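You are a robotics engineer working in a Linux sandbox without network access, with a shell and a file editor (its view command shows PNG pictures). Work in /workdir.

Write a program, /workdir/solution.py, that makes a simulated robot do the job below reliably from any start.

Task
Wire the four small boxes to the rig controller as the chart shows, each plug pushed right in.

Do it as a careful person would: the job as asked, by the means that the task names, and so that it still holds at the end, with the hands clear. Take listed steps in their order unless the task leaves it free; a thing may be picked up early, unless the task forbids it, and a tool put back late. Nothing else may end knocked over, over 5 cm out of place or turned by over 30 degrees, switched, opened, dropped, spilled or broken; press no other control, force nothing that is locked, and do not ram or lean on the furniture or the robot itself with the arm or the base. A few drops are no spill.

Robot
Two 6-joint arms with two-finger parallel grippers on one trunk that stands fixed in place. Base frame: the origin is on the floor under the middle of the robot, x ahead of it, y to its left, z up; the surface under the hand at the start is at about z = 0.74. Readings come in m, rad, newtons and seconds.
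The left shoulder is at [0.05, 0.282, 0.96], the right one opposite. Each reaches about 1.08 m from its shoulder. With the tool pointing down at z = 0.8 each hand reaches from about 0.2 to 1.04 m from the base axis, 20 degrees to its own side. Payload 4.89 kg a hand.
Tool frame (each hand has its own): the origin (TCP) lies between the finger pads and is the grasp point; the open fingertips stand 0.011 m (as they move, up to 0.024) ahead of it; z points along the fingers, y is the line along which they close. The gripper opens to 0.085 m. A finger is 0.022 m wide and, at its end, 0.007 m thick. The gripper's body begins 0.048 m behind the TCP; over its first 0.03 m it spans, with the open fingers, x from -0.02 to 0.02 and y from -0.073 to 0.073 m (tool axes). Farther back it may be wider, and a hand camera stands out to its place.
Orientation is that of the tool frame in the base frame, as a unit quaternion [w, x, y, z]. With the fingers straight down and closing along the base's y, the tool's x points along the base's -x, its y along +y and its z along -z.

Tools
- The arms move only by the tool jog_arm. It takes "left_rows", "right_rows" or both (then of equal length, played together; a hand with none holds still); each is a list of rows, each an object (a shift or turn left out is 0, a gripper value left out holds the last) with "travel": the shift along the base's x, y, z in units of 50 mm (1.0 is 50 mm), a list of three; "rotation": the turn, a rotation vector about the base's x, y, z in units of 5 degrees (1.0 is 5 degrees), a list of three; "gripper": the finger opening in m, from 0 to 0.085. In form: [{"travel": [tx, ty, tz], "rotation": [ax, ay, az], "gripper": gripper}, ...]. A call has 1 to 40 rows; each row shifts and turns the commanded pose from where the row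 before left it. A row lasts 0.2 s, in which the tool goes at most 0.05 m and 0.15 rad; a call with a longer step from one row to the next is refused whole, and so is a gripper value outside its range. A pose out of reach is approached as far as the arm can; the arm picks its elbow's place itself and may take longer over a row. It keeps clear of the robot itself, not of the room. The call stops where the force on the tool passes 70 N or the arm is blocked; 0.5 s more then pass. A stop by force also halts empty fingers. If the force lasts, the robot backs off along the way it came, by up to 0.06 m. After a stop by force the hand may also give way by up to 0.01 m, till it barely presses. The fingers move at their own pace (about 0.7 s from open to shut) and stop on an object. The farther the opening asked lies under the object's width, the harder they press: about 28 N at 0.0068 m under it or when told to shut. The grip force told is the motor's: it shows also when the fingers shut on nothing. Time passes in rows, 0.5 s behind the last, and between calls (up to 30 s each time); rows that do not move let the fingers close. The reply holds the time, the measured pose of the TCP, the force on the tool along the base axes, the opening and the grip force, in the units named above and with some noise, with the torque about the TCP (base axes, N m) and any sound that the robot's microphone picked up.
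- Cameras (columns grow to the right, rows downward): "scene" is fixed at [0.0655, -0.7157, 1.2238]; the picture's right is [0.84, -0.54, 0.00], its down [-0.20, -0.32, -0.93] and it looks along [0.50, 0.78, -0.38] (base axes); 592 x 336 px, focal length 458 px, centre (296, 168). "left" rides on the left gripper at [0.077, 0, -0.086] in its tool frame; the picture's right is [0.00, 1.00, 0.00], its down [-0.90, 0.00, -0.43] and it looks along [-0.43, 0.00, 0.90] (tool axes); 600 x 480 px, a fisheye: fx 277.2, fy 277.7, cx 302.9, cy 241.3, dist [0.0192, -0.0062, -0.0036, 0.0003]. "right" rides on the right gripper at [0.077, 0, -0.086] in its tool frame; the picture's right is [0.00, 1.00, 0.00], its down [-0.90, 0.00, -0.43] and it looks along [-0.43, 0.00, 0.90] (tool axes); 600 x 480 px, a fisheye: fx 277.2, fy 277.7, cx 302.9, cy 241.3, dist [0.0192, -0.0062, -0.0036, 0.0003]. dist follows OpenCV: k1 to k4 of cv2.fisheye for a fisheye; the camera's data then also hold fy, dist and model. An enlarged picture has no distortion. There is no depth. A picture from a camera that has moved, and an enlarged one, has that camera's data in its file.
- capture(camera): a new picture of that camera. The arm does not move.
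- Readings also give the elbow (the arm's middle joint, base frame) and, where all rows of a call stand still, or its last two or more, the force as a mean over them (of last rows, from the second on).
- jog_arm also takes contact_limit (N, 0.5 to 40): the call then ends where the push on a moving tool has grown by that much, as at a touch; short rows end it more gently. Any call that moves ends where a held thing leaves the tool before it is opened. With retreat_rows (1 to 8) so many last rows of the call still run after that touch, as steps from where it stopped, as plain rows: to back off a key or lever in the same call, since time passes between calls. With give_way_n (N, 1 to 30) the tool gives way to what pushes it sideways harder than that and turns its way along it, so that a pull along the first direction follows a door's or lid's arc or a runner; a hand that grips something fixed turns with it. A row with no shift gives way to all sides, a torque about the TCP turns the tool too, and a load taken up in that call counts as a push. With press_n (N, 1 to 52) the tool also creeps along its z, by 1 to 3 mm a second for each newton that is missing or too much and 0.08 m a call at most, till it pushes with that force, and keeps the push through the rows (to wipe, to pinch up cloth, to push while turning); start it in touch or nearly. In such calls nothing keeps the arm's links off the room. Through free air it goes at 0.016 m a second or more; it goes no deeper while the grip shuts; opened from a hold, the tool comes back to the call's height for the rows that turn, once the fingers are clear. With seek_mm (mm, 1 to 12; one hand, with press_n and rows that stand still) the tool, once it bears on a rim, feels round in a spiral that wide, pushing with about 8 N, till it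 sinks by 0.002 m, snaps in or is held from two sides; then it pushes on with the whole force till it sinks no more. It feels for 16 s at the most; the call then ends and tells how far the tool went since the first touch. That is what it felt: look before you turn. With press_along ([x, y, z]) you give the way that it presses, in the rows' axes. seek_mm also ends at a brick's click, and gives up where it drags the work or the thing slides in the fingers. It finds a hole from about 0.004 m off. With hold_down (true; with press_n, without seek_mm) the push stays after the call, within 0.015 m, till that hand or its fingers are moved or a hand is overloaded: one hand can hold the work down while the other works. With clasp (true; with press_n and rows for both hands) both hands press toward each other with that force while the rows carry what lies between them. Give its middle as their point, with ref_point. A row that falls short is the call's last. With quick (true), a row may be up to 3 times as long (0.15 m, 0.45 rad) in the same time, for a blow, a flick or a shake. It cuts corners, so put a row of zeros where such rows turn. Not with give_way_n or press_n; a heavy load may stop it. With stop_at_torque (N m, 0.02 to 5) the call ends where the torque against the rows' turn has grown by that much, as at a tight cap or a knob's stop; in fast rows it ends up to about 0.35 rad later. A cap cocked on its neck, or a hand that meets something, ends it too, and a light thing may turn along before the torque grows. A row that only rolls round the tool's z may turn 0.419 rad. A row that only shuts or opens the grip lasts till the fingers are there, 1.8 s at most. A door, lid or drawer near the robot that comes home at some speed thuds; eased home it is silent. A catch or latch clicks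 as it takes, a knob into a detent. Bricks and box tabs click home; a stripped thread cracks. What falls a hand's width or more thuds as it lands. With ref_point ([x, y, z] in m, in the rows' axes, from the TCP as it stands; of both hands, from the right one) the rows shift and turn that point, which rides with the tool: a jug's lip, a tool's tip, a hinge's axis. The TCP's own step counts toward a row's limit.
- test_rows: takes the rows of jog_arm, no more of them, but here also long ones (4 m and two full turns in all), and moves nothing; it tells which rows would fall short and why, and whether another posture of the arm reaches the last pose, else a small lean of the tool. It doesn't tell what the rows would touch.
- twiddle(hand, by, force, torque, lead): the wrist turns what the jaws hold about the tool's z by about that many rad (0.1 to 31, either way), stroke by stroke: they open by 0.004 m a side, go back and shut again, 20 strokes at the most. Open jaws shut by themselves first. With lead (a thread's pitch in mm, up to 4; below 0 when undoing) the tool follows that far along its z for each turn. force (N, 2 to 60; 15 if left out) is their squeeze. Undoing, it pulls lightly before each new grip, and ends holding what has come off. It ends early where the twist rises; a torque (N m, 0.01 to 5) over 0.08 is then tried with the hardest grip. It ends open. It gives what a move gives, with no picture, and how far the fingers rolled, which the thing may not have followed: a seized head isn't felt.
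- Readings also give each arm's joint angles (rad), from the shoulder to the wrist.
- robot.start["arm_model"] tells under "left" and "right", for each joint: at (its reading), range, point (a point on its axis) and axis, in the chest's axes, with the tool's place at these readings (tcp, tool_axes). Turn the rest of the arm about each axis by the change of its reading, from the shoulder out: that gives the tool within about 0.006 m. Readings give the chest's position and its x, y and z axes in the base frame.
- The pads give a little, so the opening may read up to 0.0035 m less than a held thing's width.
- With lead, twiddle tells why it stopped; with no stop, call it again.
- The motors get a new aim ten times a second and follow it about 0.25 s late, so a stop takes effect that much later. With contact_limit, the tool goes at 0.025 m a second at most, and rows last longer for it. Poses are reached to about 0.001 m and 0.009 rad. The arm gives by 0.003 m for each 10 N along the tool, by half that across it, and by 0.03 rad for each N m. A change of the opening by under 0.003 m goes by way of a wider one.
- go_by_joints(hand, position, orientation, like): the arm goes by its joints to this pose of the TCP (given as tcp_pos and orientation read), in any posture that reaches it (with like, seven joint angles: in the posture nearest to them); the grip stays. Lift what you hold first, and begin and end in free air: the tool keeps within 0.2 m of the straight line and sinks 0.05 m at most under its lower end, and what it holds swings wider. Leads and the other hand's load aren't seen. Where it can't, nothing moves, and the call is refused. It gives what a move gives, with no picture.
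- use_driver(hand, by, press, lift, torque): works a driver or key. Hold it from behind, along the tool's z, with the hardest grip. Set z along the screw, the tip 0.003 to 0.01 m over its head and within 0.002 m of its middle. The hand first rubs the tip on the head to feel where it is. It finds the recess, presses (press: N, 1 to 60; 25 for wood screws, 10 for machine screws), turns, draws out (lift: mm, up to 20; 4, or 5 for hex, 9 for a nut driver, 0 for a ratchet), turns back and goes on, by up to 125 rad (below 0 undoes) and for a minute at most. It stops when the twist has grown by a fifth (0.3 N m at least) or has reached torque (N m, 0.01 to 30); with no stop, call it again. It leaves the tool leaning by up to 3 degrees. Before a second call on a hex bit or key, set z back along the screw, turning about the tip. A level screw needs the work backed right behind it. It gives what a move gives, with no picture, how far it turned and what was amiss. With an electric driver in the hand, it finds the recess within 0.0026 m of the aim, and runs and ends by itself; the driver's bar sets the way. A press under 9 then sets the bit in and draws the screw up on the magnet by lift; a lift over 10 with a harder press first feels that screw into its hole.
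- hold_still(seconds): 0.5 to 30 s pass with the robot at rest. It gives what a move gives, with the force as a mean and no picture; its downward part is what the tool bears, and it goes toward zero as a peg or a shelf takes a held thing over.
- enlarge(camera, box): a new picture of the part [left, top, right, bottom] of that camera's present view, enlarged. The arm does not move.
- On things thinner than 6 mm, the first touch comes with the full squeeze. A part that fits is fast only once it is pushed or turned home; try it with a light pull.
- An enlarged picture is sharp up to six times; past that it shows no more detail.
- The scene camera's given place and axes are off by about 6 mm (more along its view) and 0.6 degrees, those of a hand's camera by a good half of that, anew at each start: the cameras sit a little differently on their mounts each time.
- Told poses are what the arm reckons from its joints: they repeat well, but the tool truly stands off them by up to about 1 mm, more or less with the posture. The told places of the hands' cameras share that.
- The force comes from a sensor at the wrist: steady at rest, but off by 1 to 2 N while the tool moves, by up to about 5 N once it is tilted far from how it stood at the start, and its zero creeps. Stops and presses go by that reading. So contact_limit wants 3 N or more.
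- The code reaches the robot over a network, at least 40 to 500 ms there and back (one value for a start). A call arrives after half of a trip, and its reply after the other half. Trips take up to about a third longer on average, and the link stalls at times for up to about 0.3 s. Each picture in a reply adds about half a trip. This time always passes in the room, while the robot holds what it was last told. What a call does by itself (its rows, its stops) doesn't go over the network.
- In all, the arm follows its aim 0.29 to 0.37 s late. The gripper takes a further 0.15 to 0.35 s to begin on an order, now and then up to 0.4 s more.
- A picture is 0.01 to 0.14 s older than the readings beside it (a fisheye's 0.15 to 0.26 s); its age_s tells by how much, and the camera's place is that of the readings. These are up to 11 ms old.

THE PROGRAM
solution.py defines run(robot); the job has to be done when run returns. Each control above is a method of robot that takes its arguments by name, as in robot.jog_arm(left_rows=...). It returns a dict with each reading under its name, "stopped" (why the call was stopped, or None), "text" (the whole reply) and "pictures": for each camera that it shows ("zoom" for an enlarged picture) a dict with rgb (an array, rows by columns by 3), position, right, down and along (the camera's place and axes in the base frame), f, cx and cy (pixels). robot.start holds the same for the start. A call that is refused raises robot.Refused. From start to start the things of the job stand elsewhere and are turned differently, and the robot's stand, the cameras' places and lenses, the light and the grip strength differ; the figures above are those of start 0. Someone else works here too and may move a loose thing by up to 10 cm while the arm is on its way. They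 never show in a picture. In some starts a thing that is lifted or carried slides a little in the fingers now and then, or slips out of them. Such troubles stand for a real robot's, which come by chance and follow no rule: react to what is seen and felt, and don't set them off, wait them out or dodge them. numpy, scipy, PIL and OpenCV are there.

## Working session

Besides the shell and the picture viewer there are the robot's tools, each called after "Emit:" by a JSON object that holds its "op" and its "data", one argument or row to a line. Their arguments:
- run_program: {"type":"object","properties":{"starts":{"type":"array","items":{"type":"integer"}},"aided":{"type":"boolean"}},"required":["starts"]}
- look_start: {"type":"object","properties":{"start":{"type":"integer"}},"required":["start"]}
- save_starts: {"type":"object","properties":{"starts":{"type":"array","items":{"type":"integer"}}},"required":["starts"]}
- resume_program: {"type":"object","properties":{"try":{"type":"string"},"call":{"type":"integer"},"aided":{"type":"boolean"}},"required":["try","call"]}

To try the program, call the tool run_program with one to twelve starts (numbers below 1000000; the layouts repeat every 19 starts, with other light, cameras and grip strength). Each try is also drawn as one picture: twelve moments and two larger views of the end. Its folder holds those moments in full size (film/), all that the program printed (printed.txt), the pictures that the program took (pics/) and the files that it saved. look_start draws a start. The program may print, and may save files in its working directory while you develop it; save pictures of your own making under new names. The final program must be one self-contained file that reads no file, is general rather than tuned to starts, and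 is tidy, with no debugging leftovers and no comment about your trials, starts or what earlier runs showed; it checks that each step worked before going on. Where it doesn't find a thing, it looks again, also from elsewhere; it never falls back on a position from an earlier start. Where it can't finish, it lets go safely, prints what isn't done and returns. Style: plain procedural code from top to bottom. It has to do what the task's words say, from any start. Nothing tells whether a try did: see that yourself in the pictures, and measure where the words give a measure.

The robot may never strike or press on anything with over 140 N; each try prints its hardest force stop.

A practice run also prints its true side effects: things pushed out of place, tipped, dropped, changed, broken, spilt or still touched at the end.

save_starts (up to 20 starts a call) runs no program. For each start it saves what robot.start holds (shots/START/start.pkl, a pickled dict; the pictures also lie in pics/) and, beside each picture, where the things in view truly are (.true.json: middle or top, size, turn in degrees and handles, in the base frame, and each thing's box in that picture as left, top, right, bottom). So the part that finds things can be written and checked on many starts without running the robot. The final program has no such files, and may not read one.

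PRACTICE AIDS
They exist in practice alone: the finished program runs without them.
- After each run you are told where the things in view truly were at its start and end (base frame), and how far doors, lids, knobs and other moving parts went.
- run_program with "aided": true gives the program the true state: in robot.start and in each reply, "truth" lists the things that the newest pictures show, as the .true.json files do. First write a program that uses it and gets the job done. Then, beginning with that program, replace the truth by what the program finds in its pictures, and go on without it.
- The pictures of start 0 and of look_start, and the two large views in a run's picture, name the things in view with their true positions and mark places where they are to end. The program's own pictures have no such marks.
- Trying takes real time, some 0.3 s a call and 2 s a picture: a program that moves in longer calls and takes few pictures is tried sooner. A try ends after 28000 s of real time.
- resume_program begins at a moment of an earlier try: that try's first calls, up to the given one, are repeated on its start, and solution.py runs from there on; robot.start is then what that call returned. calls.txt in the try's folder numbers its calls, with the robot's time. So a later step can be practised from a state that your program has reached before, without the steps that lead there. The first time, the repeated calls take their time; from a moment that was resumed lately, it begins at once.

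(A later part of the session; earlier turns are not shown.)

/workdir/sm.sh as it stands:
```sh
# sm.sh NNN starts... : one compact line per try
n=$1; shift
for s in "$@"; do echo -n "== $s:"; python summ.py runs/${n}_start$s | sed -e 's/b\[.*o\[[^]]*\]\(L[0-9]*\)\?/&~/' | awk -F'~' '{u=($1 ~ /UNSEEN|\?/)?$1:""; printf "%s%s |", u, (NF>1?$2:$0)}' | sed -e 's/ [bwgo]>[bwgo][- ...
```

Emit:
{"op": "run_program", "data": {
  "starts": [49,51],
  "aided": true
}}

```text
start 49: the program ran to its end; ended at 574 s after 335 calls; force stops 0; side effects: none; picture: runs/013_start49/film.png
truly, at the start (base frame, m): blue lead middle [0.356, 0.15, 0.743]; blue plug middle [0.472, 0.157, 0.747], turned -108.0 degrees; blue plug middle [0.446, 0.077, 0.747], turned -108.0 degrees; white lead middle [0.308, 0.001, 0.743]; white plug middle [0.413, 0.015, 0.746], turned -105.0 degrees; white plug middle [0.391, -0.066, 0.746], turned -105.0 degrees; green lead middle [0.313, -0.136, 0.743]; green plug middle [0.396, -0.204, 0.747], turned -106.0 degrees; green plug middle [0.419, -0.123, 0.747], turned -106.0 degrees; orange lead middle [0.299, -0.362, 0.743]; orange plug middle [0.403, -0.338, 0.746], turned -53.0 degrees; orange plug middle [0.353, -0.271, 0.746], turned -53.0 degrees; diffuser ring middle [0.448, -0.5, 0.746], turned -90.0 degrees; sensor barrel middle [0.448, -0.58, 0.761], turned -90.0 degrees; green light board middle [0.343, -0.502, 0.76], turned -90.0 degrees; wiring chart middle [0.83, -0.123, 0.873], turned -91.0 degrees
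truly, at the end (base frame, m): blue lead middle [0.421, 0.073, 0.763]; blue plug middle [0.517, 0.17, 0.78], turned -90.0 degrees; blue plug middle [0.517, -0.025, 0.78], turned -90.0 degrees; white lead middle [0.415, 0.014, 0.767]; white plug middle [0.506, 0.093, 0.781], turned -89.0 degrees; white plug middle [0.506, -0.065, 0.781], turned -90.0 degrees; green lead middle [0.416, -0.184, 0.762]; green plug middle [0.509, -0.263, 0.78], turned -90.0 degrees; green plug middle [0.509, -0.105, 0.78], turned -90.0 degrees; orange lead middle [0.415, -0.263, 0.764]; orange plug middle [0.507, -0.34, 0.78], turned -90.0 degrees; orange plug middle [0.507, -0.185, 0.781], turned -90.0 degrees; green light board middle [0.343, -0.502, 0.76], turned -90.0 degrees; diffuser ring middle [0.448, -0.5, 0.746], turned -90.0 degrees; blue light board middle [0.343, -0.55, 0.76], turned -90.0 degrees; sensor barrel middle [0.448, -0.58, 0.761], turned -90.0 degrees
Done: all eight plugs are right in.

start 51: the program ran to its end; ended at 538 s after 318 calls; force stops 0; side effects: none; picture: runs/013_start51/film.png
truly, at the start (base frame, m): blue lead middle [0.35, 0.308, 0.743]; blue plug middle [0.464, 0.292, 0.747], turned -119.0 degrees; blue plug middle [0.423, 0.219, 0.747], turned -119.0 degrees; white lead middle [0.317, 0.116, 0.743]; white plug middle [0.423, 0.107, 0.746], turned -118.0 degrees; white plug middle [0.383, 0.033, 0.746], turned -118.0 degrees; green lead middle [0.381, -0.062, 0.743]; green plug middle [0.488, -0.071, 0.747], turned -71.0 degrees; green plug middle [0.462, 0.009, 0.747], turned -71.0 degrees; orange lead middle [0.366, -0.215, 0.743]; orange plug middle [0.463, -0.26, 0.746], turned -92.0 degrees; orange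 plug middle [0.465, -0.176, 0.746], turned -92.0 degrees; diffuser ring middle [0.448, -0.4, 0.746], turned -90.0 degrees; green light board middle [0.342, -0.402, 0.76], turned -90.0 degrees; sensor barrel middle [0.448, -0.48, 0.761], turned -90.0 degrees; door lever middle [0.972, 0.561, 1.021], turned to -0.0 degrees (shut 0.0, open 40.0)
truly, at the end (base frame, m): blue lead middle [0.421, 0.172, 0.764]; blue plug middle [0.517, 0.27, 0.78], turned -90.0 degrees; blue plug middle [0.517, 0.075, 0.78], turned -90.0 degrees; white lead middle [0.416, 0.114, 0.76]; white plug middle [0.506, 0.193, 0.78], turned -90.0 degrees; white plug middle [0.506, 0.035, 0.78], turned -90.0 degrees; green lead middle [0.416, -0.084, 0.762]; green plug middle [0.509, -0.163, 0.78], turned -90.0 degrees; green plug middle [0.509, -0.005, 0.78], turned -90.0 degrees; orange lead middle [0.415, -0.163, 0.763]; orange plug middle [0.507, -0.24, 0.78], turned -90.0 degrees; orange plug middle [0.507, -0.085, 0.78], turned -90.0 degrees; sensor barrel middle [0.448, -0.48, 0.761], turned -90.0 degrees; green light board middle [0.342, -0.402, 0.76], turned -90.0 degrees; red light board middle [0.342, -0.498, 0.76], turned -90.0 degrees; diffuser ring middle [0.448, -0.4, 0.746], turned -90.0 degrees
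truly, parts that move: door lever turns from 0 (shut) to 40 (open) degrees: -0 at the start, -0 to -0 on the way, -0 at the end
Done: all eight plugs are right in.
```

```bash
cd /workdir && for s in 49 51; do grep "jog\|open" runs/013_start$s/log.txt | sed -n '4,18p' | cut -c1-100; echo; done; bash sm.sh 013 49 51 | cut -c1-500
```

```text
      jog 149.4 [-0.0227, -0.1784, 0.0595] F [-34.0, -0.9, 5.7] 0.0161 []
      jog 151.5 [-0.0234, -0.1785, 0.0589] F [-2.4, 1.8, -2.0] 0.0161 []
      before-open [-0.0234, -0.1785, 0.0589]
      after-open [-0.0223, -0.1784, 0.0602] [0.1, -0.3, 0.3]
      before-open [-0.1601, -0.0745, 0.0263]
      after-open [-0.1603, -0.0744, 0.026] [-0.1, -0.6, 1.5]
      jog 227.4 [-0.0224, 0.0604, 0.0603] F [-1.3, -0.1, -0.4] 0.0149 ['the left tool went since the
      jog 230.9 [-0.0214, 0.0606, 0.0598] F [-34.7, 2.1, 5.7] 0.0149 []
      jog 233.3 [-0.0217, 0.0606, 0.0593] F [-4.1, -0.4, -2.2] 0.0149 []
      before-open [-0.0217, 0.0606, 0.0593]
      after-open [-0.0217, 0.0606, 0.0593] [0.2, 0.0, -0.2]
      jog 274.4 [-0.0228, 0.2555, 0.0598] F [-2.8, 0.1, -0.2] 0.0149 ['the left tool went since the 
      jog 278.0 [-0.0213, 0.2556, 0.0585] F [-34.9, 0.4, 5.2] 0.0149 []
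      jog 280.1 [-0.0216, 0.2556, 0.058] F [-3.0, -1.4, -2.0] 0.0149 []
      before-open [-0.0216, 0.2556, 0.058]

      jog 141.1 [-0.0218, -0.177, 0.0595] F [-23.6, -1.1, 3.1] 0.016 []
      jog 143.2 [-0.0222, -0.1771, 0.0591] F [-2.5, 1.2, -2.2] 0.016 []
      before-open [-0.0222, -0.1771, 0.0591]
      after-open [-0.0208, -0.177, 0.0603] [-1.0, -0.4, 0.1]
      jog 179.2 [-0.0241, -0.0189, 0.06] F [-3.1, 0.2, 1.2] 0.016 ['the right tool went since the fi
      jog 182.7 [-0.023, -0.0188, 0.059] F [-23.6, -1.3, 2.4] 0.016 []
      jog 184.8 [-0.0233, -0.0188, 0.0587] F [-5.1, -0.2, -1.0] 0.016 []
      before-open [-0.0233, -0.0188, 0.0587]
      after-open [-0.0233, -0.0188, 0.0587] [-0.3, -0.3, 0.6]
      jog 227.8 [-0.0232, 0.0199, 0.0617] F [-1.3, 0.2, -0.6] 0.0179 ['the left tool went since the 
      jog 231.3 [-0.0213, 0.0195, 0.0602] F [-24.0, 1.8, 3.7] 0.0179 []
      jog 233.4 [-0.0217, 0.0196, 0.0599] F [-3.6, -1.1, -2.2] 0.0179 []
      before-open [-0.0217, 0.0196, 0.0599]
      after-open [-0.0217, 0.0196, 0.0599] [0.7, 0.1, -0.5]
      jog 279.1 [-0.0227, 0.1783, 0.0602] F [-1.2, -0.7, 0.0] 0.0179 ['the left tool went since the 

== 49: | c1.1 w0@-174,80 | c0.0 g1 | c1.6 g0@-156,-68 | c0.0 b1 | c0.0 b0 | c0.1 g0 | c0.0 o0 | c0.0 o1 | c0.1 w0 | c0.0 w1 | gap-0.75 |
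== 51: | c1.9 o0@-115,-221 | c0.8 g1 | c0.8 g0 gap-0.75 | c0.8 w1 | c0.9 w0 | c0.0 b1 | c0.0 b0 | c0.1 o0 | c0.0 o1 | gap-0.75 |
```

Emit:
{"op": "run_program", "data": {
  "starts": [1001,1002,1003,1004,1005,1006,1007,1008,1009,1010,1011,1012],
  "aided": false
}}

```text
start 1001: the program ran to its end; ended at 545 s after 320 calls; force stops 0; side effects: none; picture: runs/014_start1001/film.png
truly, at the start (base frame, m): blue lead middle [0.35, 0.308, 0.743]; blue plug middle [0.464, 0.292, 0.747], turned -119.0 degrees; blue plug middle [0.423, 0.219, 0.747], turned -119.0 degrees; white lead middle [0.317, 0.116, 0.743]; white plug middle [0.423, 0.107, 0.746], turned -118.0 degrees; white plug middle [0.383, 0.033, 0.746], turned -118.0 degrees; green lead middle [0.381, -0.062, 0.743]; green plug middle [0.488, -0.071, 0.747], turned -71.0 degrees; green plug middle [0.462, 0.009, 0.747], turned -71.0 degrees; orange lead middle [0.366, -0.215, 0.743]; orange plug middle [0.463, -0.26, 0.746], turned -92.0 degrees; orange plug middle [0.465, -0.176, 0.746], turned -92.0 degrees; diffuser ring middle [0.448, -0.4, 0.746], turned -90.0 degrees; green light board middle [0.342, -0.402, 0.76], turned -90.0 degrees; wiring chart middle [0.826, -0.021, 0.873], turned -93.0 degrees; sensor barrel middle [0.448, -0.48, 0.761], turned -90.0 degrees
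truly, at the end (base frame, m): blue lead middle [0.42, 0.172, 0.766]; blue plug middle [0.517, 0.27, 0.78], turned -90.0 degrees; blue plug middle [0.517, 0.075, 0.78], turned -90.0 degrees; white lead middle [0.416, 0.115, 0.763]; white plug middle [0.506, 0.193, 0.781], turned -90.0 degrees; white plug middle [0.506, 0.035, 0.78], turned -91.0 degrees; green lead middle [0.416, -0.084, 0.763]; green plug middle [0.508, -0.163, 0.78], turned -90.0 degrees; green plug middle [0.509, -0.005, 0.78], turned -90.0 degrees; orange lead middle [0.414, -0.163, 0.766]; orange plug middle [0.507, -0.24, 0.78], turned -90.0 degrees; orange plug middle [0.506, -0.085, 0.781], turned -90.0 degrees; sensor barrel middle [0.448, -0.48, 0.761], turned -90.0 degrees; blue light board middle [0.342, -0.45, 0.76], turned -90.0 degrees; red light board middle [0.342, -0.498, 0.76], turned -90.0 degrees; green light board middle [0.342, -0.402, 0.76], turned -90.0 degrees
Done: all eight plugs are right in.

start 1002: the program ran to its end; ended at 568 s after 318 calls; force stops 0; side effects: none; picture: runs/014_start1002/film.png
truly, at the start (base frame, m): blue lead middle [0.37, 0.192, 0.743]; blue plug middle [0.48, 0.225, 0.747], turned -94.0 degrees; blue plug middle [0.474, 0.141, 0.747], turned -94.0 degrees; white lead middle [0.421, -0.01, 0.743]; white plug middle [0.503, 0.057, 0.746], turned -73.0 degrees; white plug middle [0.527, -0.024, 0.746], turned -75.0 degrees; green lead middle [0.438, -0.121, 0.744]; green plug middle [0.541, -0.152, 0.747], turned -83.0 degrees; green plug middle [0.533, -0.068, 0.747], turned -85.0 degrees; orange lead middle [0.46, -0.166, 0.743]; orange plug middle [0.564, -0.189, 0.746], turned -78.0 degrees; orange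 plug middle [0.549, -0.107, 0.746], turned -79.0 degrees; green light board middle [0.442, -0.452, 0.76], turned -90.0 degrees; diffuser ring middle [0.548, -0.45, 0.746], turned -90.0 degrees
truly, at the end (base frame, m): blue lead middle [0.52, 0.122, 0.764]; blue plug middle [0.617, 0.22, 0.78], turned -90.0 degrees; blue plug middle [0.617, 0.025, 0.78], turned -90.0 degrees; white lead middle [0.516, 0.065, 0.762]; white plug middle [0.606, 0.143, 0.78], turned -90.0 degrees; white plug middle [0.606, -0.015, 0.78], turned -91.0 degrees; green lead middle [0.515, -0.134, 0.764]; green plug middle [0.609, -0.213, 0.78], turned -90.0 degrees; green plug middle [0.609, -0.055, 0.78], turned -90.0 degrees; orange lead middle [0.515, -0.213, 0.762]; orange plug middle [0.607, -0.29, 0.78], turned -90.0 degrees; orange plug middle [0.607, -0.135, 0.78], turned -90.0 degrees; green light board middle [0.442, -0.452, 0.76], turned -90.0 degrees; blue light board middle [0.442, -0.5, 0.76], turned -90.0 degrees; red light board middle [0.442, -0.548, 0.76], turned -90.0 degrees; sensor barrel middle [0.548, -0.53, 0.761], turned -90.0 degrees
Done: all eight plugs are right in.

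start 1003: the program ran to its end; ended at 683 s after 414 calls; force stops 0; side effects: none; picture: runs/014_start1003/film.png
truly, at the start (base frame, m): blue lead middle [0.304, 0.14, 0.744]; blue plug middle [0.412, 0.179, 0.747], turned -93.0 degrees; blue plug middle [0.412, 0.094, 0.747], turned -91.0 degrees; white lead middle [0.36, 0.198, 0.743]; white plug middle [0.465, 0.216, 0.746], turned -104.0 degrees; white plug middle [0.445, 0.134, 0.746], turned -103.0 degrees; green lead middle [0.363, -0.036, 0.743]; green plug middle [0.455, -0.092, 0.747], turned -98.0 degrees; green plug middle [0.468, -0.009, 0.747], turned -99.0 degrees; orange lead middle [0.262, -0.088, 0.743]; orange plug middle [0.347, -0.153, 0.746], turned -104.0 degrees; orange plug middle [0.367, -0.071, 0.747], turned -105.0 degrees; wiring chart middle [0.764, 0.004, 0.873], turned -96.0 degrees; diffuser ring middle [0.448, -0.4, 0.746], turned -90.0 degrees; green light board middle [0.342, -0.402, 0.76], turned -90.0 degrees; sensor barrel middle [0.448, -0.48, 0.761], turned -90.0 degrees
truly, at the end (base frame, m): blue lead middle [0.421, 0.172, 0.763]; blue plug middle [0.517, 0.27, 0.78], turned -90.0 degrees; blue plug middle [0.517, 0.075, 0.78], turned -90.0 degrees; white lead middle [0.415, 0.115, 0.767]; white plug middle [0.506, 0.193, 0.78], turned -90.0 degrees; white plug middle [0.506, 0.035, 0.782], turned -90.0 degrees; green lead middle [0.416, -0.084, 0.763]; green plug middle [0.508, -0.163, 0.78], turned -90.0 degrees; green plug middle [0.508, -0.005, 0.78], turned -90.0 degrees; orange lead middle [0.414, -0.163, 0.765]; orange plug middle [0.507, -0.24, 0.781], turned -90.0 degrees; orange plug middle [0.507, -0.085, 0.78],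 turned -90.0 degrees; sensor barrel middle [0.448, -0.48, 0.761], turned -90.0 degrees; blue light board middle [0.342, -0.45, 0.76], turned -90.0 degrees; red light board middle [0.342, -0.498, 0.76], turned -90.0 degrees; green light board middle [0.342, -0.402, 0.76], turned -90.0 degrees
Done: all eight plugs are right in.

start 1004: the program ran to its end; ended at 601 s after 337 calls; force stops 0; side effects: none; picture: runs/014_start1004/film.png
truly, at the start (base frame, m): blue lead middle [0.237, 0.165, 0.741]; blue plug middle [0.34, 0.217, 0.747], turned -84.0 degrees; blue plug middle [0.349, 0.133, 0.748], turned -84.0 degrees; white lead middle [0.352, 0.147, 0.743]; white plug middle [0.454, 0.202, 0.746], turned -101.0 degrees; white plug middle [0.438, 0.12, 0.746], turned -101.0 degrees; green lead middle [0.377, -0.099, 0.743]; green plug middle [0.48, -0.129, 0.747], turned -83.0 degrees; green plug middle [0.47, -0.045, 0.747], turned -83.0 degrees; orange lead middle [0.253, -0.079, 0.742]; orange plug middle [0.359, -0.094, 0.747], turned -75.0 degrees; orange plug middle [0.337, -0.013, 0.746], turned -75.0 degrees; wiring chart middle [0.8, 0.019, 0.873], turned -86.0 degrees; diffuser ring middle [0.448, -0.35, 0.746], turned -90.0 degrees; sensor barrel middle [0.448, -0.43, 0.761], turned -90.0 degrees
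truly, at the end (base frame, m): blue lead middle [0.42, 0.222, 0.765]; blue plug middle [0.517, 0.32, 0.78], turned -90.0 degrees; blue plug middle [0.517, 0.125, 0.78], turned -90.0 degrees; white lead middle [0.42, 0.146, 0.763]; white plug middle [0.506, 0.243, 0.781], turned -90.0 degrees; white plug middle [0.506, 0.085, 0.781], turned -91.0 degrees; green lead middle [0.416, -0.034, 0.763]; green plug middle [0.508, -0.113, 0.78], turned -89.0 degrees; green plug middle [0.509, 0.045, 0.78], turned -90.0 degrees; orange lead middle [0.415, -0.112, 0.765]; orange plug middle [0.507, -0.19, 0.78], turned -90.0 degrees; orange plug middle [0.507, -0.035, 0.78], turned -90.0 degrees; sensor barrel middle [0.448, -0.43, 0.761], turned -90.0 degrees; red light board middle [0.342, -0.448, 0.76], turned -90.0 degrees; blue light board middle [0.342, -0.4, 0.76], turned -90.0 degrees; green light board middle [0.342, -0.352, 0.76], turned -90.0 degrees
Done: all eight plugs are right in.

start 1005: the program ran to its end; ended at 529 s after 318 calls; force stops 0; side effects: none; picture: runs/014_start1005/film.png
truly, at the start (base frame, m): blue lead middle [0.341, 0.206, 0.743]; blue plug middle [0.416, 0.294, 0.747], turned -62.0 degrees; blue plug middle [0.456, 0.22, 0.747], turned -62.0 degrees; white lead middle [0.375, 0.09, 0.743]; white plug middle [0.477, 0.117, 0.746], turned -99.0 degrees; white plug middle [0.465, 0.034, 0.746], turned -99.0 degrees; green lead middle [0.308, 0.045, 0.744]; green plug middle [0.403, -0.006, 0.747], turned -95.0 degrees; green plug middle [0.411, 0.078, 0.747], turned -96.0 degrees; orange lead middle [0.249, -0.093, 0.742]; orange plug middle [0.338, -0.151, 0.746], turned -100.0 degrees; orange plug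 middle [0.352, -0.068, 0.746], turned -100.0 degrees; diffuser ring middle [0.448, -0.4, 0.746], turned -90.0 degrees; sensor barrel middle [0.448, -0.48, 0.761], turned -90.0 degrees; sensor leaflet middle [0.667, -0.6, 0.873], turned -90.0 degrees; wiring chart middle [0.807, 0.0, 0.873], turned -96.0 degrees
truly, at the end (base frame, m): blue lead middle [0.42, 0.173, 0.766]; blue plug middle [0.517, 0.27, 0.78], turned -90.0 degrees; blue plug middle [0.517, 0.075, 0.78], turned -90.0 degrees; white lead middle [0.416, 0.114, 0.764]; white plug middle [0.506, 0.193, 0.781], turned -90.0 degrees; white plug middle [0.506, 0.035, 0.781], turned -91.0 degrees; green lead middle [0.415, -0.084, 0.764]; green plug middle [0.509, -0.163, 0.78], turned -90.0 degrees; green plug middle [0.509, -0.005, 0.78], turned -90.0 degrees; orange lead middle [0.415, -0.163, 0.763]; orange plug middle [0.507, -0.24, 0.78], turned -90.0 degrees; orange plug middle [0.507, -0.085, 0.78], turned -90.0 degrees; sensor barrel middle [0.448, -0.48, 0.761], turned -90.0 degrees; blue light board middle [0.342, -0.45, 0.76], turned -90.0 degrees; green light board middle [0.342, -0.402, 0.76], turned -90.0 degrees; red light board middle [0.342, -0.498, 0.76], turned -90.0 degrees
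Done: all eight plugs are right in.

start 1006: the program ran to its end; ended at 592 s after 318 calls; force stops 0; side effects: none; picture: runs/014_start1006/film.png
truly, at the start (base frame, m): blue lead middle [0.416, 0.256, 0.743]; blue plug middle [0.525, 0.295, 0.747], turned -92.0 degrees; blue plug middle [0.522, 0.211, 0.747], turned -92.0 degrees; white lead middle [0.36, 0.105, 0.743]; white plug middle [0.459, 0.144, 0.746], turned -92.0 degrees; white plug middle [0.456, 0.06, 0.746], turned -92.0 degrees; green lead middle [0.442, 0.04, 0.745]; green plug middle [0.501, 0.011, 0.747], turned -120.0 degrees; green plug middle [0.542, 0.084, 0.747], turned -120.0 degrees; orange lead middle [0.382, -0.215, 0.743]; orange plug middle [0.467, -0.279, 0.746], turned -104.0 degrees; orange plug middle [0.487, -0.198, 0.746], turned -104.0 degrees; diffuser ring middle [0.498, -0.4, 0.746], turned -90.0 degrees; green light board middle [0.392, -0.402, 0.76], turned -90.0 degrees; sensor barrel middle [0.498, -0.48, 0.761], turned -90.0 degrees; blue light board middle [0.392, -0.45, 0.76], turned -90.0 degrees
truly, at the end (base frame, m): blue lead middle [0.471, 0.172, 0.764]; blue plug middle [0.567, 0.27, 0.78], turned -90.0 degrees; blue plug middle [0.567, 0.075, 0.78], turned -90.0 degrees; white lead middle [0.466, 0.114, 0.761]; white plug middle [0.556, 0.193, 0.78], turned -90.0 degrees; white plug middle [0.556, 0.035, 0.78], turned -90.0 degrees; green lead middle [0.483, -0.109, 0.77]; green plug middle [0.559, -0.163, 0.78], turned -90.0 degrees; green plug middle [0.559, -0.005, 0.78], turned -90.0 degrees; orange lead middle [0.466, -0.163, 0.759]; orange plug middle [0.557, -0.24, 0.78], turned -90.0 degrees; orange plug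 middle [0.557, -0.085, 0.78], turned -90.0 degrees; blue light board middle [0.392, -0.45, 0.76], turned -90.0 degrees; green light board middle [0.392, -0.402, 0.76], turned -90.0 degrees; red light board middle [0.392, -0.498, 0.76], turned -90.0 degrees; sensor barrel middle [0.498, -0.48, 0.761], turned -90.0 degrees
Done: all eight plugs are right in.

start 1007: the program ran to its end; ended at 631 s after 318 calls; force stops 0; side effects: none; picture: runs/014_start1007/film.png
truly, at the start (base frame, m): blue lead middle [0.334, 0.149, 0.743]; blue plug middle [0.393, 0.248, 0.747], turned -52.0 degrees; blue plug middle [0.445, 0.182, 0.747], turned -52.0 degrees; white lead middle [0.305, 0.072, 0.744]; white plug middle [0.404, 0.114, 0.746], turned -89.0 degrees; white plug middle [0.403, 0.03, 0.746], turned -92.0 degrees; green lead middle [0.388, -0.026, 0.743]; green plug middle [0.484, -0.061, 0.747], turned -94.0 degrees; green plug middle [0.49, 0.023, 0.747], turned -94.0 degrees; orange lead middle [0.369, -0.135, 0.743]; orange plug middle [0.427, -0.224, 0.746], turned -123.0 degrees; orange plug middle [0.473, -0.154, 0.746], turned -123.0 degrees; wiring chart middle [0.782, 0.079, 0.873], turned -96.0 degrees; diffuser ring middle [0.448, -0.4, 0.746], turned -90.0 degrees; door lever middle [0.972, 0.561, 1.021], turned to -0.0 degrees (shut 0.0, open 40.0); green light board middle [0.342, -0.402, 0.76], turned -90.0 degrees
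truly, at the end (base frame, m): blue lead middle [0.42, 0.172, 0.764]; blue plug middle [0.517, 0.27, 0.78], turned -90.0 degrees; blue plug middle [0.517, 0.075, 0.78], turned -90.0 degrees; white lead middle [0.416, 0.114, 0.761]; white plug middle [0.507, 0.193, 0.78], turned -90.0 degrees; white plug middle [0.507, 0.035, 0.78], turned -90.0 degrees; green lead middle [0.416, -0.094, 0.764]; green plug middle [0.509, -0.163, 0.78], turned -90.0 degrees; green plug middle [0.509, -0.005, 0.78], turned -90.0 degrees; orange lead middle [0.415, -0.163, 0.761]; orange plug middle [0.507, -0.24, 0.78], turned -90.0 degrees; orange plug middle [0.507, -0.085, 0.78], turned -90.0 degrees; sensor barrel middle [0.448, -0.48, 0.761], turned -90.0 degrees; blue light board middle [0.342, -0.45, 0.76], turned -90.0 degrees; red light board middle [0.342, -0.498, 0.76], turned -90.0 degrees; green light board middle [0.342, -0.402, 0.76], turned -90.0 degrees
truly, parts that move: door lever turns from 0 (shut) to 40 (open) degrees: -0 at the start, -0 to -0 on the way, -0 at the end
Done: all eight plugs are right in.

start 1008: the program ran to its end; ended at 775 s after 400 calls; force stops 0; side effects: none; picture: runs/014_start1008/film.png
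truly, at the start (base frame, m): blue lead middle [0.339, 0.259, 0.743]; blue plug middle [0.454, 0.245, 0.747], turned -118.0 degrees; blue plug middle [0.415, 0.171, 0.747], turned -118.0 degrees; white lead middle [0.387, 0.142, 0.743]; white plug middle [0.491, 0.121, 0.746], turned -125.0 degrees; white plug middle [0.444, 0.052, 0.746], turned -125.0 degrees; green lead middle [0.422, -0.091, 0.744]; green plug middle [0.528, -0.084, 0.747], turned -62.0 degrees; green plug middle [0.492, -0.007, 0.747], turned -63.0 degrees; orange lead middle [0.37, -0.179, 0.743]; orange plug middle [0.461, -0.233, 0.746], turned -97.0 degrees; orange plug middle [0.472, -0.148, 0.747], turned -99.0 degrees; diffuser ring middle [0.498, -0.4, 0.746], turned -90.0 degrees; wiring chart middle [0.835, -0.031, 0.873], turned -82.0 degrees; sensor barrel middle [0.498, -0.48, 0.761], turned -90.0 degrees; green light board middle [0.392, -0.402, 0.76], turned -90.0 degrees
truly, at the end (base frame, m): blue lead middle [0.471, 0.172, 0.763]; blue plug middle [0.567, 0.27, 0.78], turned -90.0 degrees; blue plug middle [0.567, 0.075, 0.78], turned -90.0 degrees; white lead middle [0.466, 0.114, 0.76]; white plug middle [0.556, 0.193, 0.78], turned -90.0 degrees; white plug middle [0.556, 0.035, 0.78], turned -90.0 degrees; green lead middle [0.465, -0.084, 0.764]; green plug middle [0.558, -0.163, 0.78], turned -90.0 degrees; green plug middle [0.558, -0.005, 0.78], turned -90.0 degrees; orange lead middle [0.465, -0.163, 0.76]; orange plug middle [0.557, -0.24, 0.78], turned -90.0 degrees; orange plug middle [0.557, -0.085, 0.78], turned -90.0 degrees; blue light board middle [0.392, -0.45, 0.76], turned -90.0 degrees; green light board middle [0.392, -0.402, 0.76], turned -90.0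 degrees; red light board middle [0.392, -0.498, 0.76], turned -90.0 degrees; sensor barrel middle [0.498, -0.48, 0.761], turned -90.0 degrees
Done: all eight plugs are right in.

start 1009: the program ran to its end; ended at 519 s after 301 calls; force stops 0; side effects: none; picture: runs/014_start1009/film.png
truly, at the start (base frame, m): blue lead middle [0.438, 0.268, 0.743]; blue plug middle [0.526, 0.344, 0.747], turned -70.0 degrees; blue plug middle [0.554, 0.265, 0.747], turned -70.0 degrees; white lead middle [0.423, 0.141, 0.743]; white plug middle [0.515, 0.194, 0.746], turned -84.0 degrees; white plug middle [0.524, 0.11, 0.746], turned -84.0 degrees; green lead middle [0.491, -0.04, 0.743]; green plug middle [0.597, -0.02, 0.747], turned -57.0 degrees; green plug middle [0.551, 0.05, 0.747], turned -57.0 degrees; orange lead middle [0.473, -0.223, 0.743]; orange plug middle [0.579, -0.239, 0.746], turned -75.0 degrees; orange plug middle [0.557, -0.158, 0.746], turned -75.0 degrees; diffuser ring middle [0.548, -0.35, 0.746], turned -90.0 degrees; green light board middle [0.442, -0.352, 0.76], turned -90.0 degrees; blue light board middle [0.442, -0.4, 0.76], turned -90.0 degrees; sensor barrel middle [0.548, -0.43, 0.761], turned -90.0 degrees
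truly, at the end (base frame, m): blue lead middle [0.521, 0.222, 0.764]; blue plug middle [0.617, 0.32, 0.78], turned -90.0 degrees; blue plug middle [0.617, 0.125, 0.78], turned -90.0 degrees; white lead middle [0.516, 0.164, 0.76]; white plug middle [0.606, 0.243, 0.78], turned -90.0 degrees; white plug middle [0.606, 0.085, 0.78], turned -90.0 degrees; green lead middle [0.516, -0.034, 0.762]; green plug middle [0.609, -0.113, 0.78], turned -90.0 degrees; green plug middle [0.609, 0.045, 0.78], turned -90.0 degrees; orange lead middle [0.515, -0.113, 0.764]; orange plug middle [0.607, -0.19, 0.78], turned -90.0 degrees; orange plug middle [0.607, -0.035, 0.78], turned -90.0 degrees; red light board middle [0.442, -0.448, 0.76], turned -90.0 degrees; blue light board middle [0.442, -0.4, 0.76], turned -90.0 degrees; green light board middle [0.442, -0.352, 0.76], turned -90.0 degrees; camera module middle [0.433, -0.525, 0.751], turned -85.0 degrees
Done: all eight plugs are right in.

start 1010: the program ran to its end; ended at 544 s after 318 calls; force stops 0; side effects: none; picture: runs/014_start1010/film.png
truly, at the start (base frame, m): blue lead middle [0.364, 0.264, 0.743]; blue plug middle [0.471, 0.309, 0.747], turned -88.0 degrees; blue plug middle [0.474, 0.225, 0.747], turned -88.0 degrees; white lead middle [0.379, 0.106, 0.743]; white plug middle [0.47, 0.16, 0.746], turned -83.0 degrees; white plug middle [0.481, 0.077, 0.746], turned -83.0 degrees; green lead middle [0.395, -0.02, 0.743]; green plug middle [0.495, -0.062, 0.747], turned -90.0 degrees; green plug middle [0.494, 0.022, 0.747], turned -90.0 degrees; orange lead middle [0.343, -0.214, 0.743]; orange plug middle [0.449, -0.224, 0.746], turned -72.0 degrees; orange plug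 middle [0.423, -0.144, 0.746], turned -72.0 degrees; diffuser ring middle [0.448, -0.4, 0.746], turned -90.0 degrees; wiring chart middle [0.761, 0.067, 0.873], turned -86.0 degrees; green light board middle [0.342, -0.402, 0.76], turned -90.0 degrees; sensor barrel middle [0.448, -0.48, 0.761], turned -90.0 degrees
truly, at the end (base frame, m): blue lead middle [0.421, 0.172, 0.764]; blue plug middle [0.517, 0.27, 0.78], turned -90.0 degrees; blue plug middle [0.517, 0.075, 0.78], turned -90.0 degrees; white lead middle [0.416, 0.114, 0.76]; white plug middle [0.506, 0.193, 0.78], turned -90.0 degrees; white plug middle [0.506, 0.035, 0.78], turned -90.0 degrees; green lead middle [0.416, -0.084, 0.762]; green plug middle [0.509, -0.163, 0.78], turned -90.0 degrees; green plug middle [0.509, -0.005, 0.78], turned -90.0 degrees; orange lead middle [0.415, -0.163, 0.763]; orange plug middle [0.507, -0.24, 0.78], turned -90.0 degrees; orange plug middle [0.507, -0.085, 0.78], turned -90.0 degrees; sensor barrel middle [0.448, -0.48, 0.761], turned -90.0 degrees; blue light board middle [0.342, -0.45, 0.76], turned -90.0 degrees; green light board middle [0.342, -0.402, 0.76], turned -90.0 degrees; red light board middle [0.342, -0.498, 0.76], turned -90.0 degrees
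Done: all eight plugs are right in.

start 1011: the program ran to its end; ended at 645 s after 366 calls; force stops 0; side effects: none; picture: runs/014_start1011/film.png
truly, at the start (base frame, m): blue lead middle [0.271, 0.312, 0.743]; blue plug middle [0.386, 0.302, 0.747], turned -116.0 degrees; blue plug middle [0.349, 0.227, 0.747], turned -116.0 degrees; white lead middle [0.347, 0.072, 0.743]; white plug middle [0.412, 0.156, 0.746], turned -61.0 degrees; white plug middle [0.452, 0.082, 0.746], turned -61.0 degrees; green lead middle [0.377, -0.038, 0.743]; green plug middle [0.483, -0.058, 0.747], turned -78.0 degrees; green plug middle [0.465, 0.024, 0.747], turned -78.0 degrees; orange lead middle [0.378, -0.191, 0.743]; orange plug middle [0.479, -0.225, 0.746], turned -85.0 degrees; orange plug middle [0.472, -0.141, 0.746], turned -85.0 degrees; wiring chart middle [0.777, 0.025, 0.873], turned -99.0 degrees; diffuser ring middle [0.448, -0.35, 0.746], turned -90.0 degrees; door lever middle [0.972, 0.611, 1.021], turned to -0.0 degrees (shut 0.0, open 40.0); sensor barrel middle [0.448, -0.43, 0.761], turned -90.0 degrees
truly, at the end (base frame, m): blue lead middle [0.421, 0.222, 0.763]; blue plug middle [0.517, 0.32, 0.78], turned -90.0 degrees; blue plug middle [0.517, 0.125, 0.78], turned -90.0 degrees; white lead middle [0.416, 0.164, 0.759]; white plug middle [0.506, 0.243, 0.779], turned -90.0 degrees; white plug middle [0.506, 0.085, 0.78], turned -90.0 degrees; green lead middle [0.416, -0.034, 0.761]; green plug middle [0.509, -0.113, 0.78], turned -90.0 degrees; green plug middle [0.509, 0.045, 0.78], turned -90.0 degrees; orange lead middle [0.415, -0.112, 0.762]; orange plug middle [0.507, -0.19, 0.78], turned -90.0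 degrees; orange plug middle [0.507, -0.035, 0.78], turned -90.0 degrees; sensor barrel middle [0.448, -0.43, 0.761], turned -90.0 degrees; blue light board middle [0.342, -0.4, 0.76], turned -90.0 degrees; green light board middle [0.342, -0.352, 0.76], turned -90.0 degrees; diffuser ring middle [0.448, -0.35, 0.746], turned -90.0 degrees
truly, parts that move: door lever turns from 0 (shut) to 40 (open) degrees: -0 at the start, -0 to -0 on the way, -0 at the end
Done: all eight plugs are right in.

start 1012: the program ran to its end; ended at 689 s after 412 calls; force stops 0; side effects: none; picture: runs/014_start1012/film.png
truly, at the start (base frame, m): blue lead middle [0.287, 0.239, 0.743]; blue plug middle [0.353, 0.335, 0.747], turned -56.0 degrees; blue plug middle [0.4, 0.265, 0.747], turned -56.0 degrees; white lead middle [0.31, 0.032, 0.743]; white plug middle [0.404, 0.081, 0.746], turned -86.0 degrees; white plug middle [0.41, -0.003, 0.746], turned -86.0 degrees; green lead middle [0.282, -0.006, 0.744]; green plug middle [0.383, -0.048, 0.747], turned -88.0 degrees; green plug middle [0.379, 0.037, 0.747], turned -90.0 degrees; orange lead middle [0.261, -0.155, 0.743]; orange plug middle [0.366, -0.178, 0.746], turned -79.0 degrees; orange plug middle [0.35, -0.096, 0.746], turned -79.0 degrees; wiring chart middle [0.723, 0.074, 0.873], turned -85.0 degrees; door lever middle [0.922, 0.611, 1.021], turned to -0.0 degrees (shut 0.0, open 40.0); diffuser ring middle [0.398, -0.35, 0.746], turned -90.0 degrees
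truly, at the end (base frame, m): blue lead middle [0.371, 0.222, 0.761]; blue plug middle [0.467, 0.32, 0.78], turned -90.0 degrees; blue plug middle [0.467, 0.125, 0.78], turned -90.0 degrees; white lead middle [0.365, 0.164, 0.761]; white plug middle [0.456, 0.243, 0.779], turned -90.0 degrees; white plug middle [0.456, 0.085, 0.779], turned -90.0 degrees; green lead middle [0.366, -0.034, 0.762]; green plug middle [0.459, -0.113, 0.78], turned -90.0 degrees; green plug middle [0.458, 0.045, 0.78], turned -90.0 degrees; orange lead middle [0.365, -0.112, 0.764]; orange plug middle [0.457, -0.19, 0.78], turned -90.0 degrees; orange plug middle [0.457, -0.035, 0.78], turned -90.0 degrees; sensor barrel middle [0.398, -0.43, 0.761], turned -90.0 degrees; red light board middle [0.292, -0.448, 0.76], turned -90.0 degrees; sensor leaflet middle [0.617, -0.55, 0.873], turned -90.0 degrees; diffuser ring middle [0.398, -0.35, 0.746], turned -90.0 degrees
truly, parts that move: door lever turns from 0 (shut) to 40 (open) degrees: -0 at the start, -0 to -0 on the way, -0 at the end
Done: all eight plugs are right in.
```

```bash
cd /workdir
bash sm.sh 014 1001 1002 1003 1004 1005 1006 1007 1008 1009 1010 1011 1012 | sed 's/ gap-[01]\.[0-9]*//g' | cut -c1-800; grep -h "^rig\|^rough" runs/014*/log.txt | awk '$1=="rough"{printf "\n%s ",$5} $1=="rig"{printf "%s %s %s %s  ",$2,$3,$(NF-1),$NF}'
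```

```text
== 1001: | c1.9 o0@-115,-221 | c0.9 g1 | c0.9 g0 | c0.8 w1 touch(z26) | c1.0 w0 | c0.1 b1 | c0.0 b0 touch(z26) | c0.1 o0 | c0.0 o1 | |
== 1002: | c2.4 o1@-103,-251 | c1.2 w1 | c1.1 b1 | c0.2 g1 | c0.6 w0 | c0.9 b0 s1.5 | c0.6 g0 | c0.0 o0 | c0.1 o1 | |
== 1003: | c2.3 g1@-87,-192 | c1.0 o0 | c0.8 o1 | c0.8 g0 | c0.8 b0 s1.9 | c0.2 w1 | c5.7 g0@-64,-60 JOGF [1.0, -1.7, 1.2] 0.0 ['heard: pop'] touch(z28) gap58.5(m0.0) | c3.0 w0 | c3.3 w1@-76,128 JOGF [1.8, 0.7, -1.0] 0.0 ['heard: pop'] touch(z26) gap58.5(m0.0) | c0.5 b1 s2.0 | c0.2 g0 | c0.1 g1 | c0.2 w1 | |
== 1004: | c2.7 b1@-199,-42 | c1.7 o1@-136,-262 | c0.7 g1 | c0.9 g0 | c0.3 w1 | c0.6 b0 touch(z26) | c0.5 o0 | c0.6 o1 | c0.6 b1 | c0.0 w0 touch(z26) | |
== 1005: | c1.6 w0@-76,133 | c0.3 o0 | c0.4 o1 | c0.4 b0 s3.1 | c0.3 w1 | c0.2 g0 | c0.0 b1 | c0.1 g1 | c0.1 w0 | |
== 1006: | c1.1 b1@-79,229 touch(z28) | c0.0 o1 | c0.0 o0 | c0.0 g1 | c0.0 g0 | c0.0 w1 | c0.0 w0 | c0.1 b1 | c0.0 b0 | |
== 1007: | c1.3 g1@-60,-41 | c0.3 o0 | c0.3 o1 | c0.4 g1 | c0.3 g0 | c0.2 w1 | c0.1 b1 | c0.1 w0 | c0.0 b0 short1.5 | |
== 1008: | c2.7 o0@-130,-113 high | c1.5 b0@-97,247 | c1.7 w1@-187,94 | c0.3 g1 | c0.3 w0 | c0.1 b1 s8.4 | c0.5 b0 | c3.3 b1@-76,125 JOGF [0.7, 0.0, -0.5] 0.0 ['heard: pop'] gap58.5(m0.0) | c0.7 o0 | c0.5 g0 | c0.5 o1 | c0.6 w1 | c0.2 b1 s11.0 | |
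== 1009: | c0.1 g0 | c0.1 w1 | c0.1 b1 | c0.1 g1 | c0.1 o0 | c0.1 o1 | c0.1 w0 | c0.0 b0 s3.9 | |
== 1010: | c1.1 o0@-146,-208 | c0.0 g0 | c0.0 g1 high | c0.0 w1 | c0.0 b1 short0.6 | c0.0 b0 s3.5 | c0.0 w0 | c0.1 o0 | c0.0 o1 | |
== 1011: | c2.1 g1@-60,-155 | c1.1 w1 | c0.9 b1 | c0.1 o0 | c0.1 o1 | c0.1 w0 | c0.0 b0 touch(z26) s1.3 | c0.0 g0 | c0.1 g1 | gap1.0 RESEAT CAMERA gap1.0 | gap0.75 |
== 1012: | c3.5 g0@-173,17 touch(z30) | c1.2 o0@-198,-189 | c0.1 b1 touch(z26) | c0.0 o1 | c0.3 w0 touch(z26) gap1.0 | c0.3 w1 gap0.75 | c0.3 b0 gap0.75 | c0.4 g0 | c0.3 g1 | c0.4 o0 | gap0.75 RESEAT FORCE gap1.0 gap0.75 RESEAT CAMERA gap1.25 gap0.75 RESEAT C gap1.25 | gap1.25 gap1.0 |

0.6218] left 10 [0.5044, 2.0437]  right 11 [0.4855, 1.6084]  
0.5777] left 10 [0.3432, 1.3834]  right 11 [0.4858, 1.5739]  
0.5451] left 10 [0.3445, 2.8857]  right 11 [0.3894, 1.993]  
0.6362] left 6 [0.4001, 2.2564]  right 11 [0.2567, 1.6097]  
0.7219] left 10 [0.3644, 1.3008]  right 11 [0.4217, 1.9238]  
0.6475] left 10 [0.5234, 2.3302]  right 11 [0.2906, 1.1746]  
0.6361] left 10 [0.2524, 1.0666]  right 11 [0.2897, 1.4617]  
0.7207] left 9 [0.4003, 1.9271]  right 11 [0.4011, 1.7487]  
0.7559] left 10 [0.5118, 1.6875]  right 11 [0.4934, 2.1667]  
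0.5947] left 10 [0.4486, 1.5444]  right 11 [0.4599, 1.4153]  
0.6356] left 8 [0.3492, 1.1353]  right 11 [0.2663, 1.412]  
0.5097] left 7 [0.4054, 1.5285]  right 10 [0.4677, 1.5621]  
```

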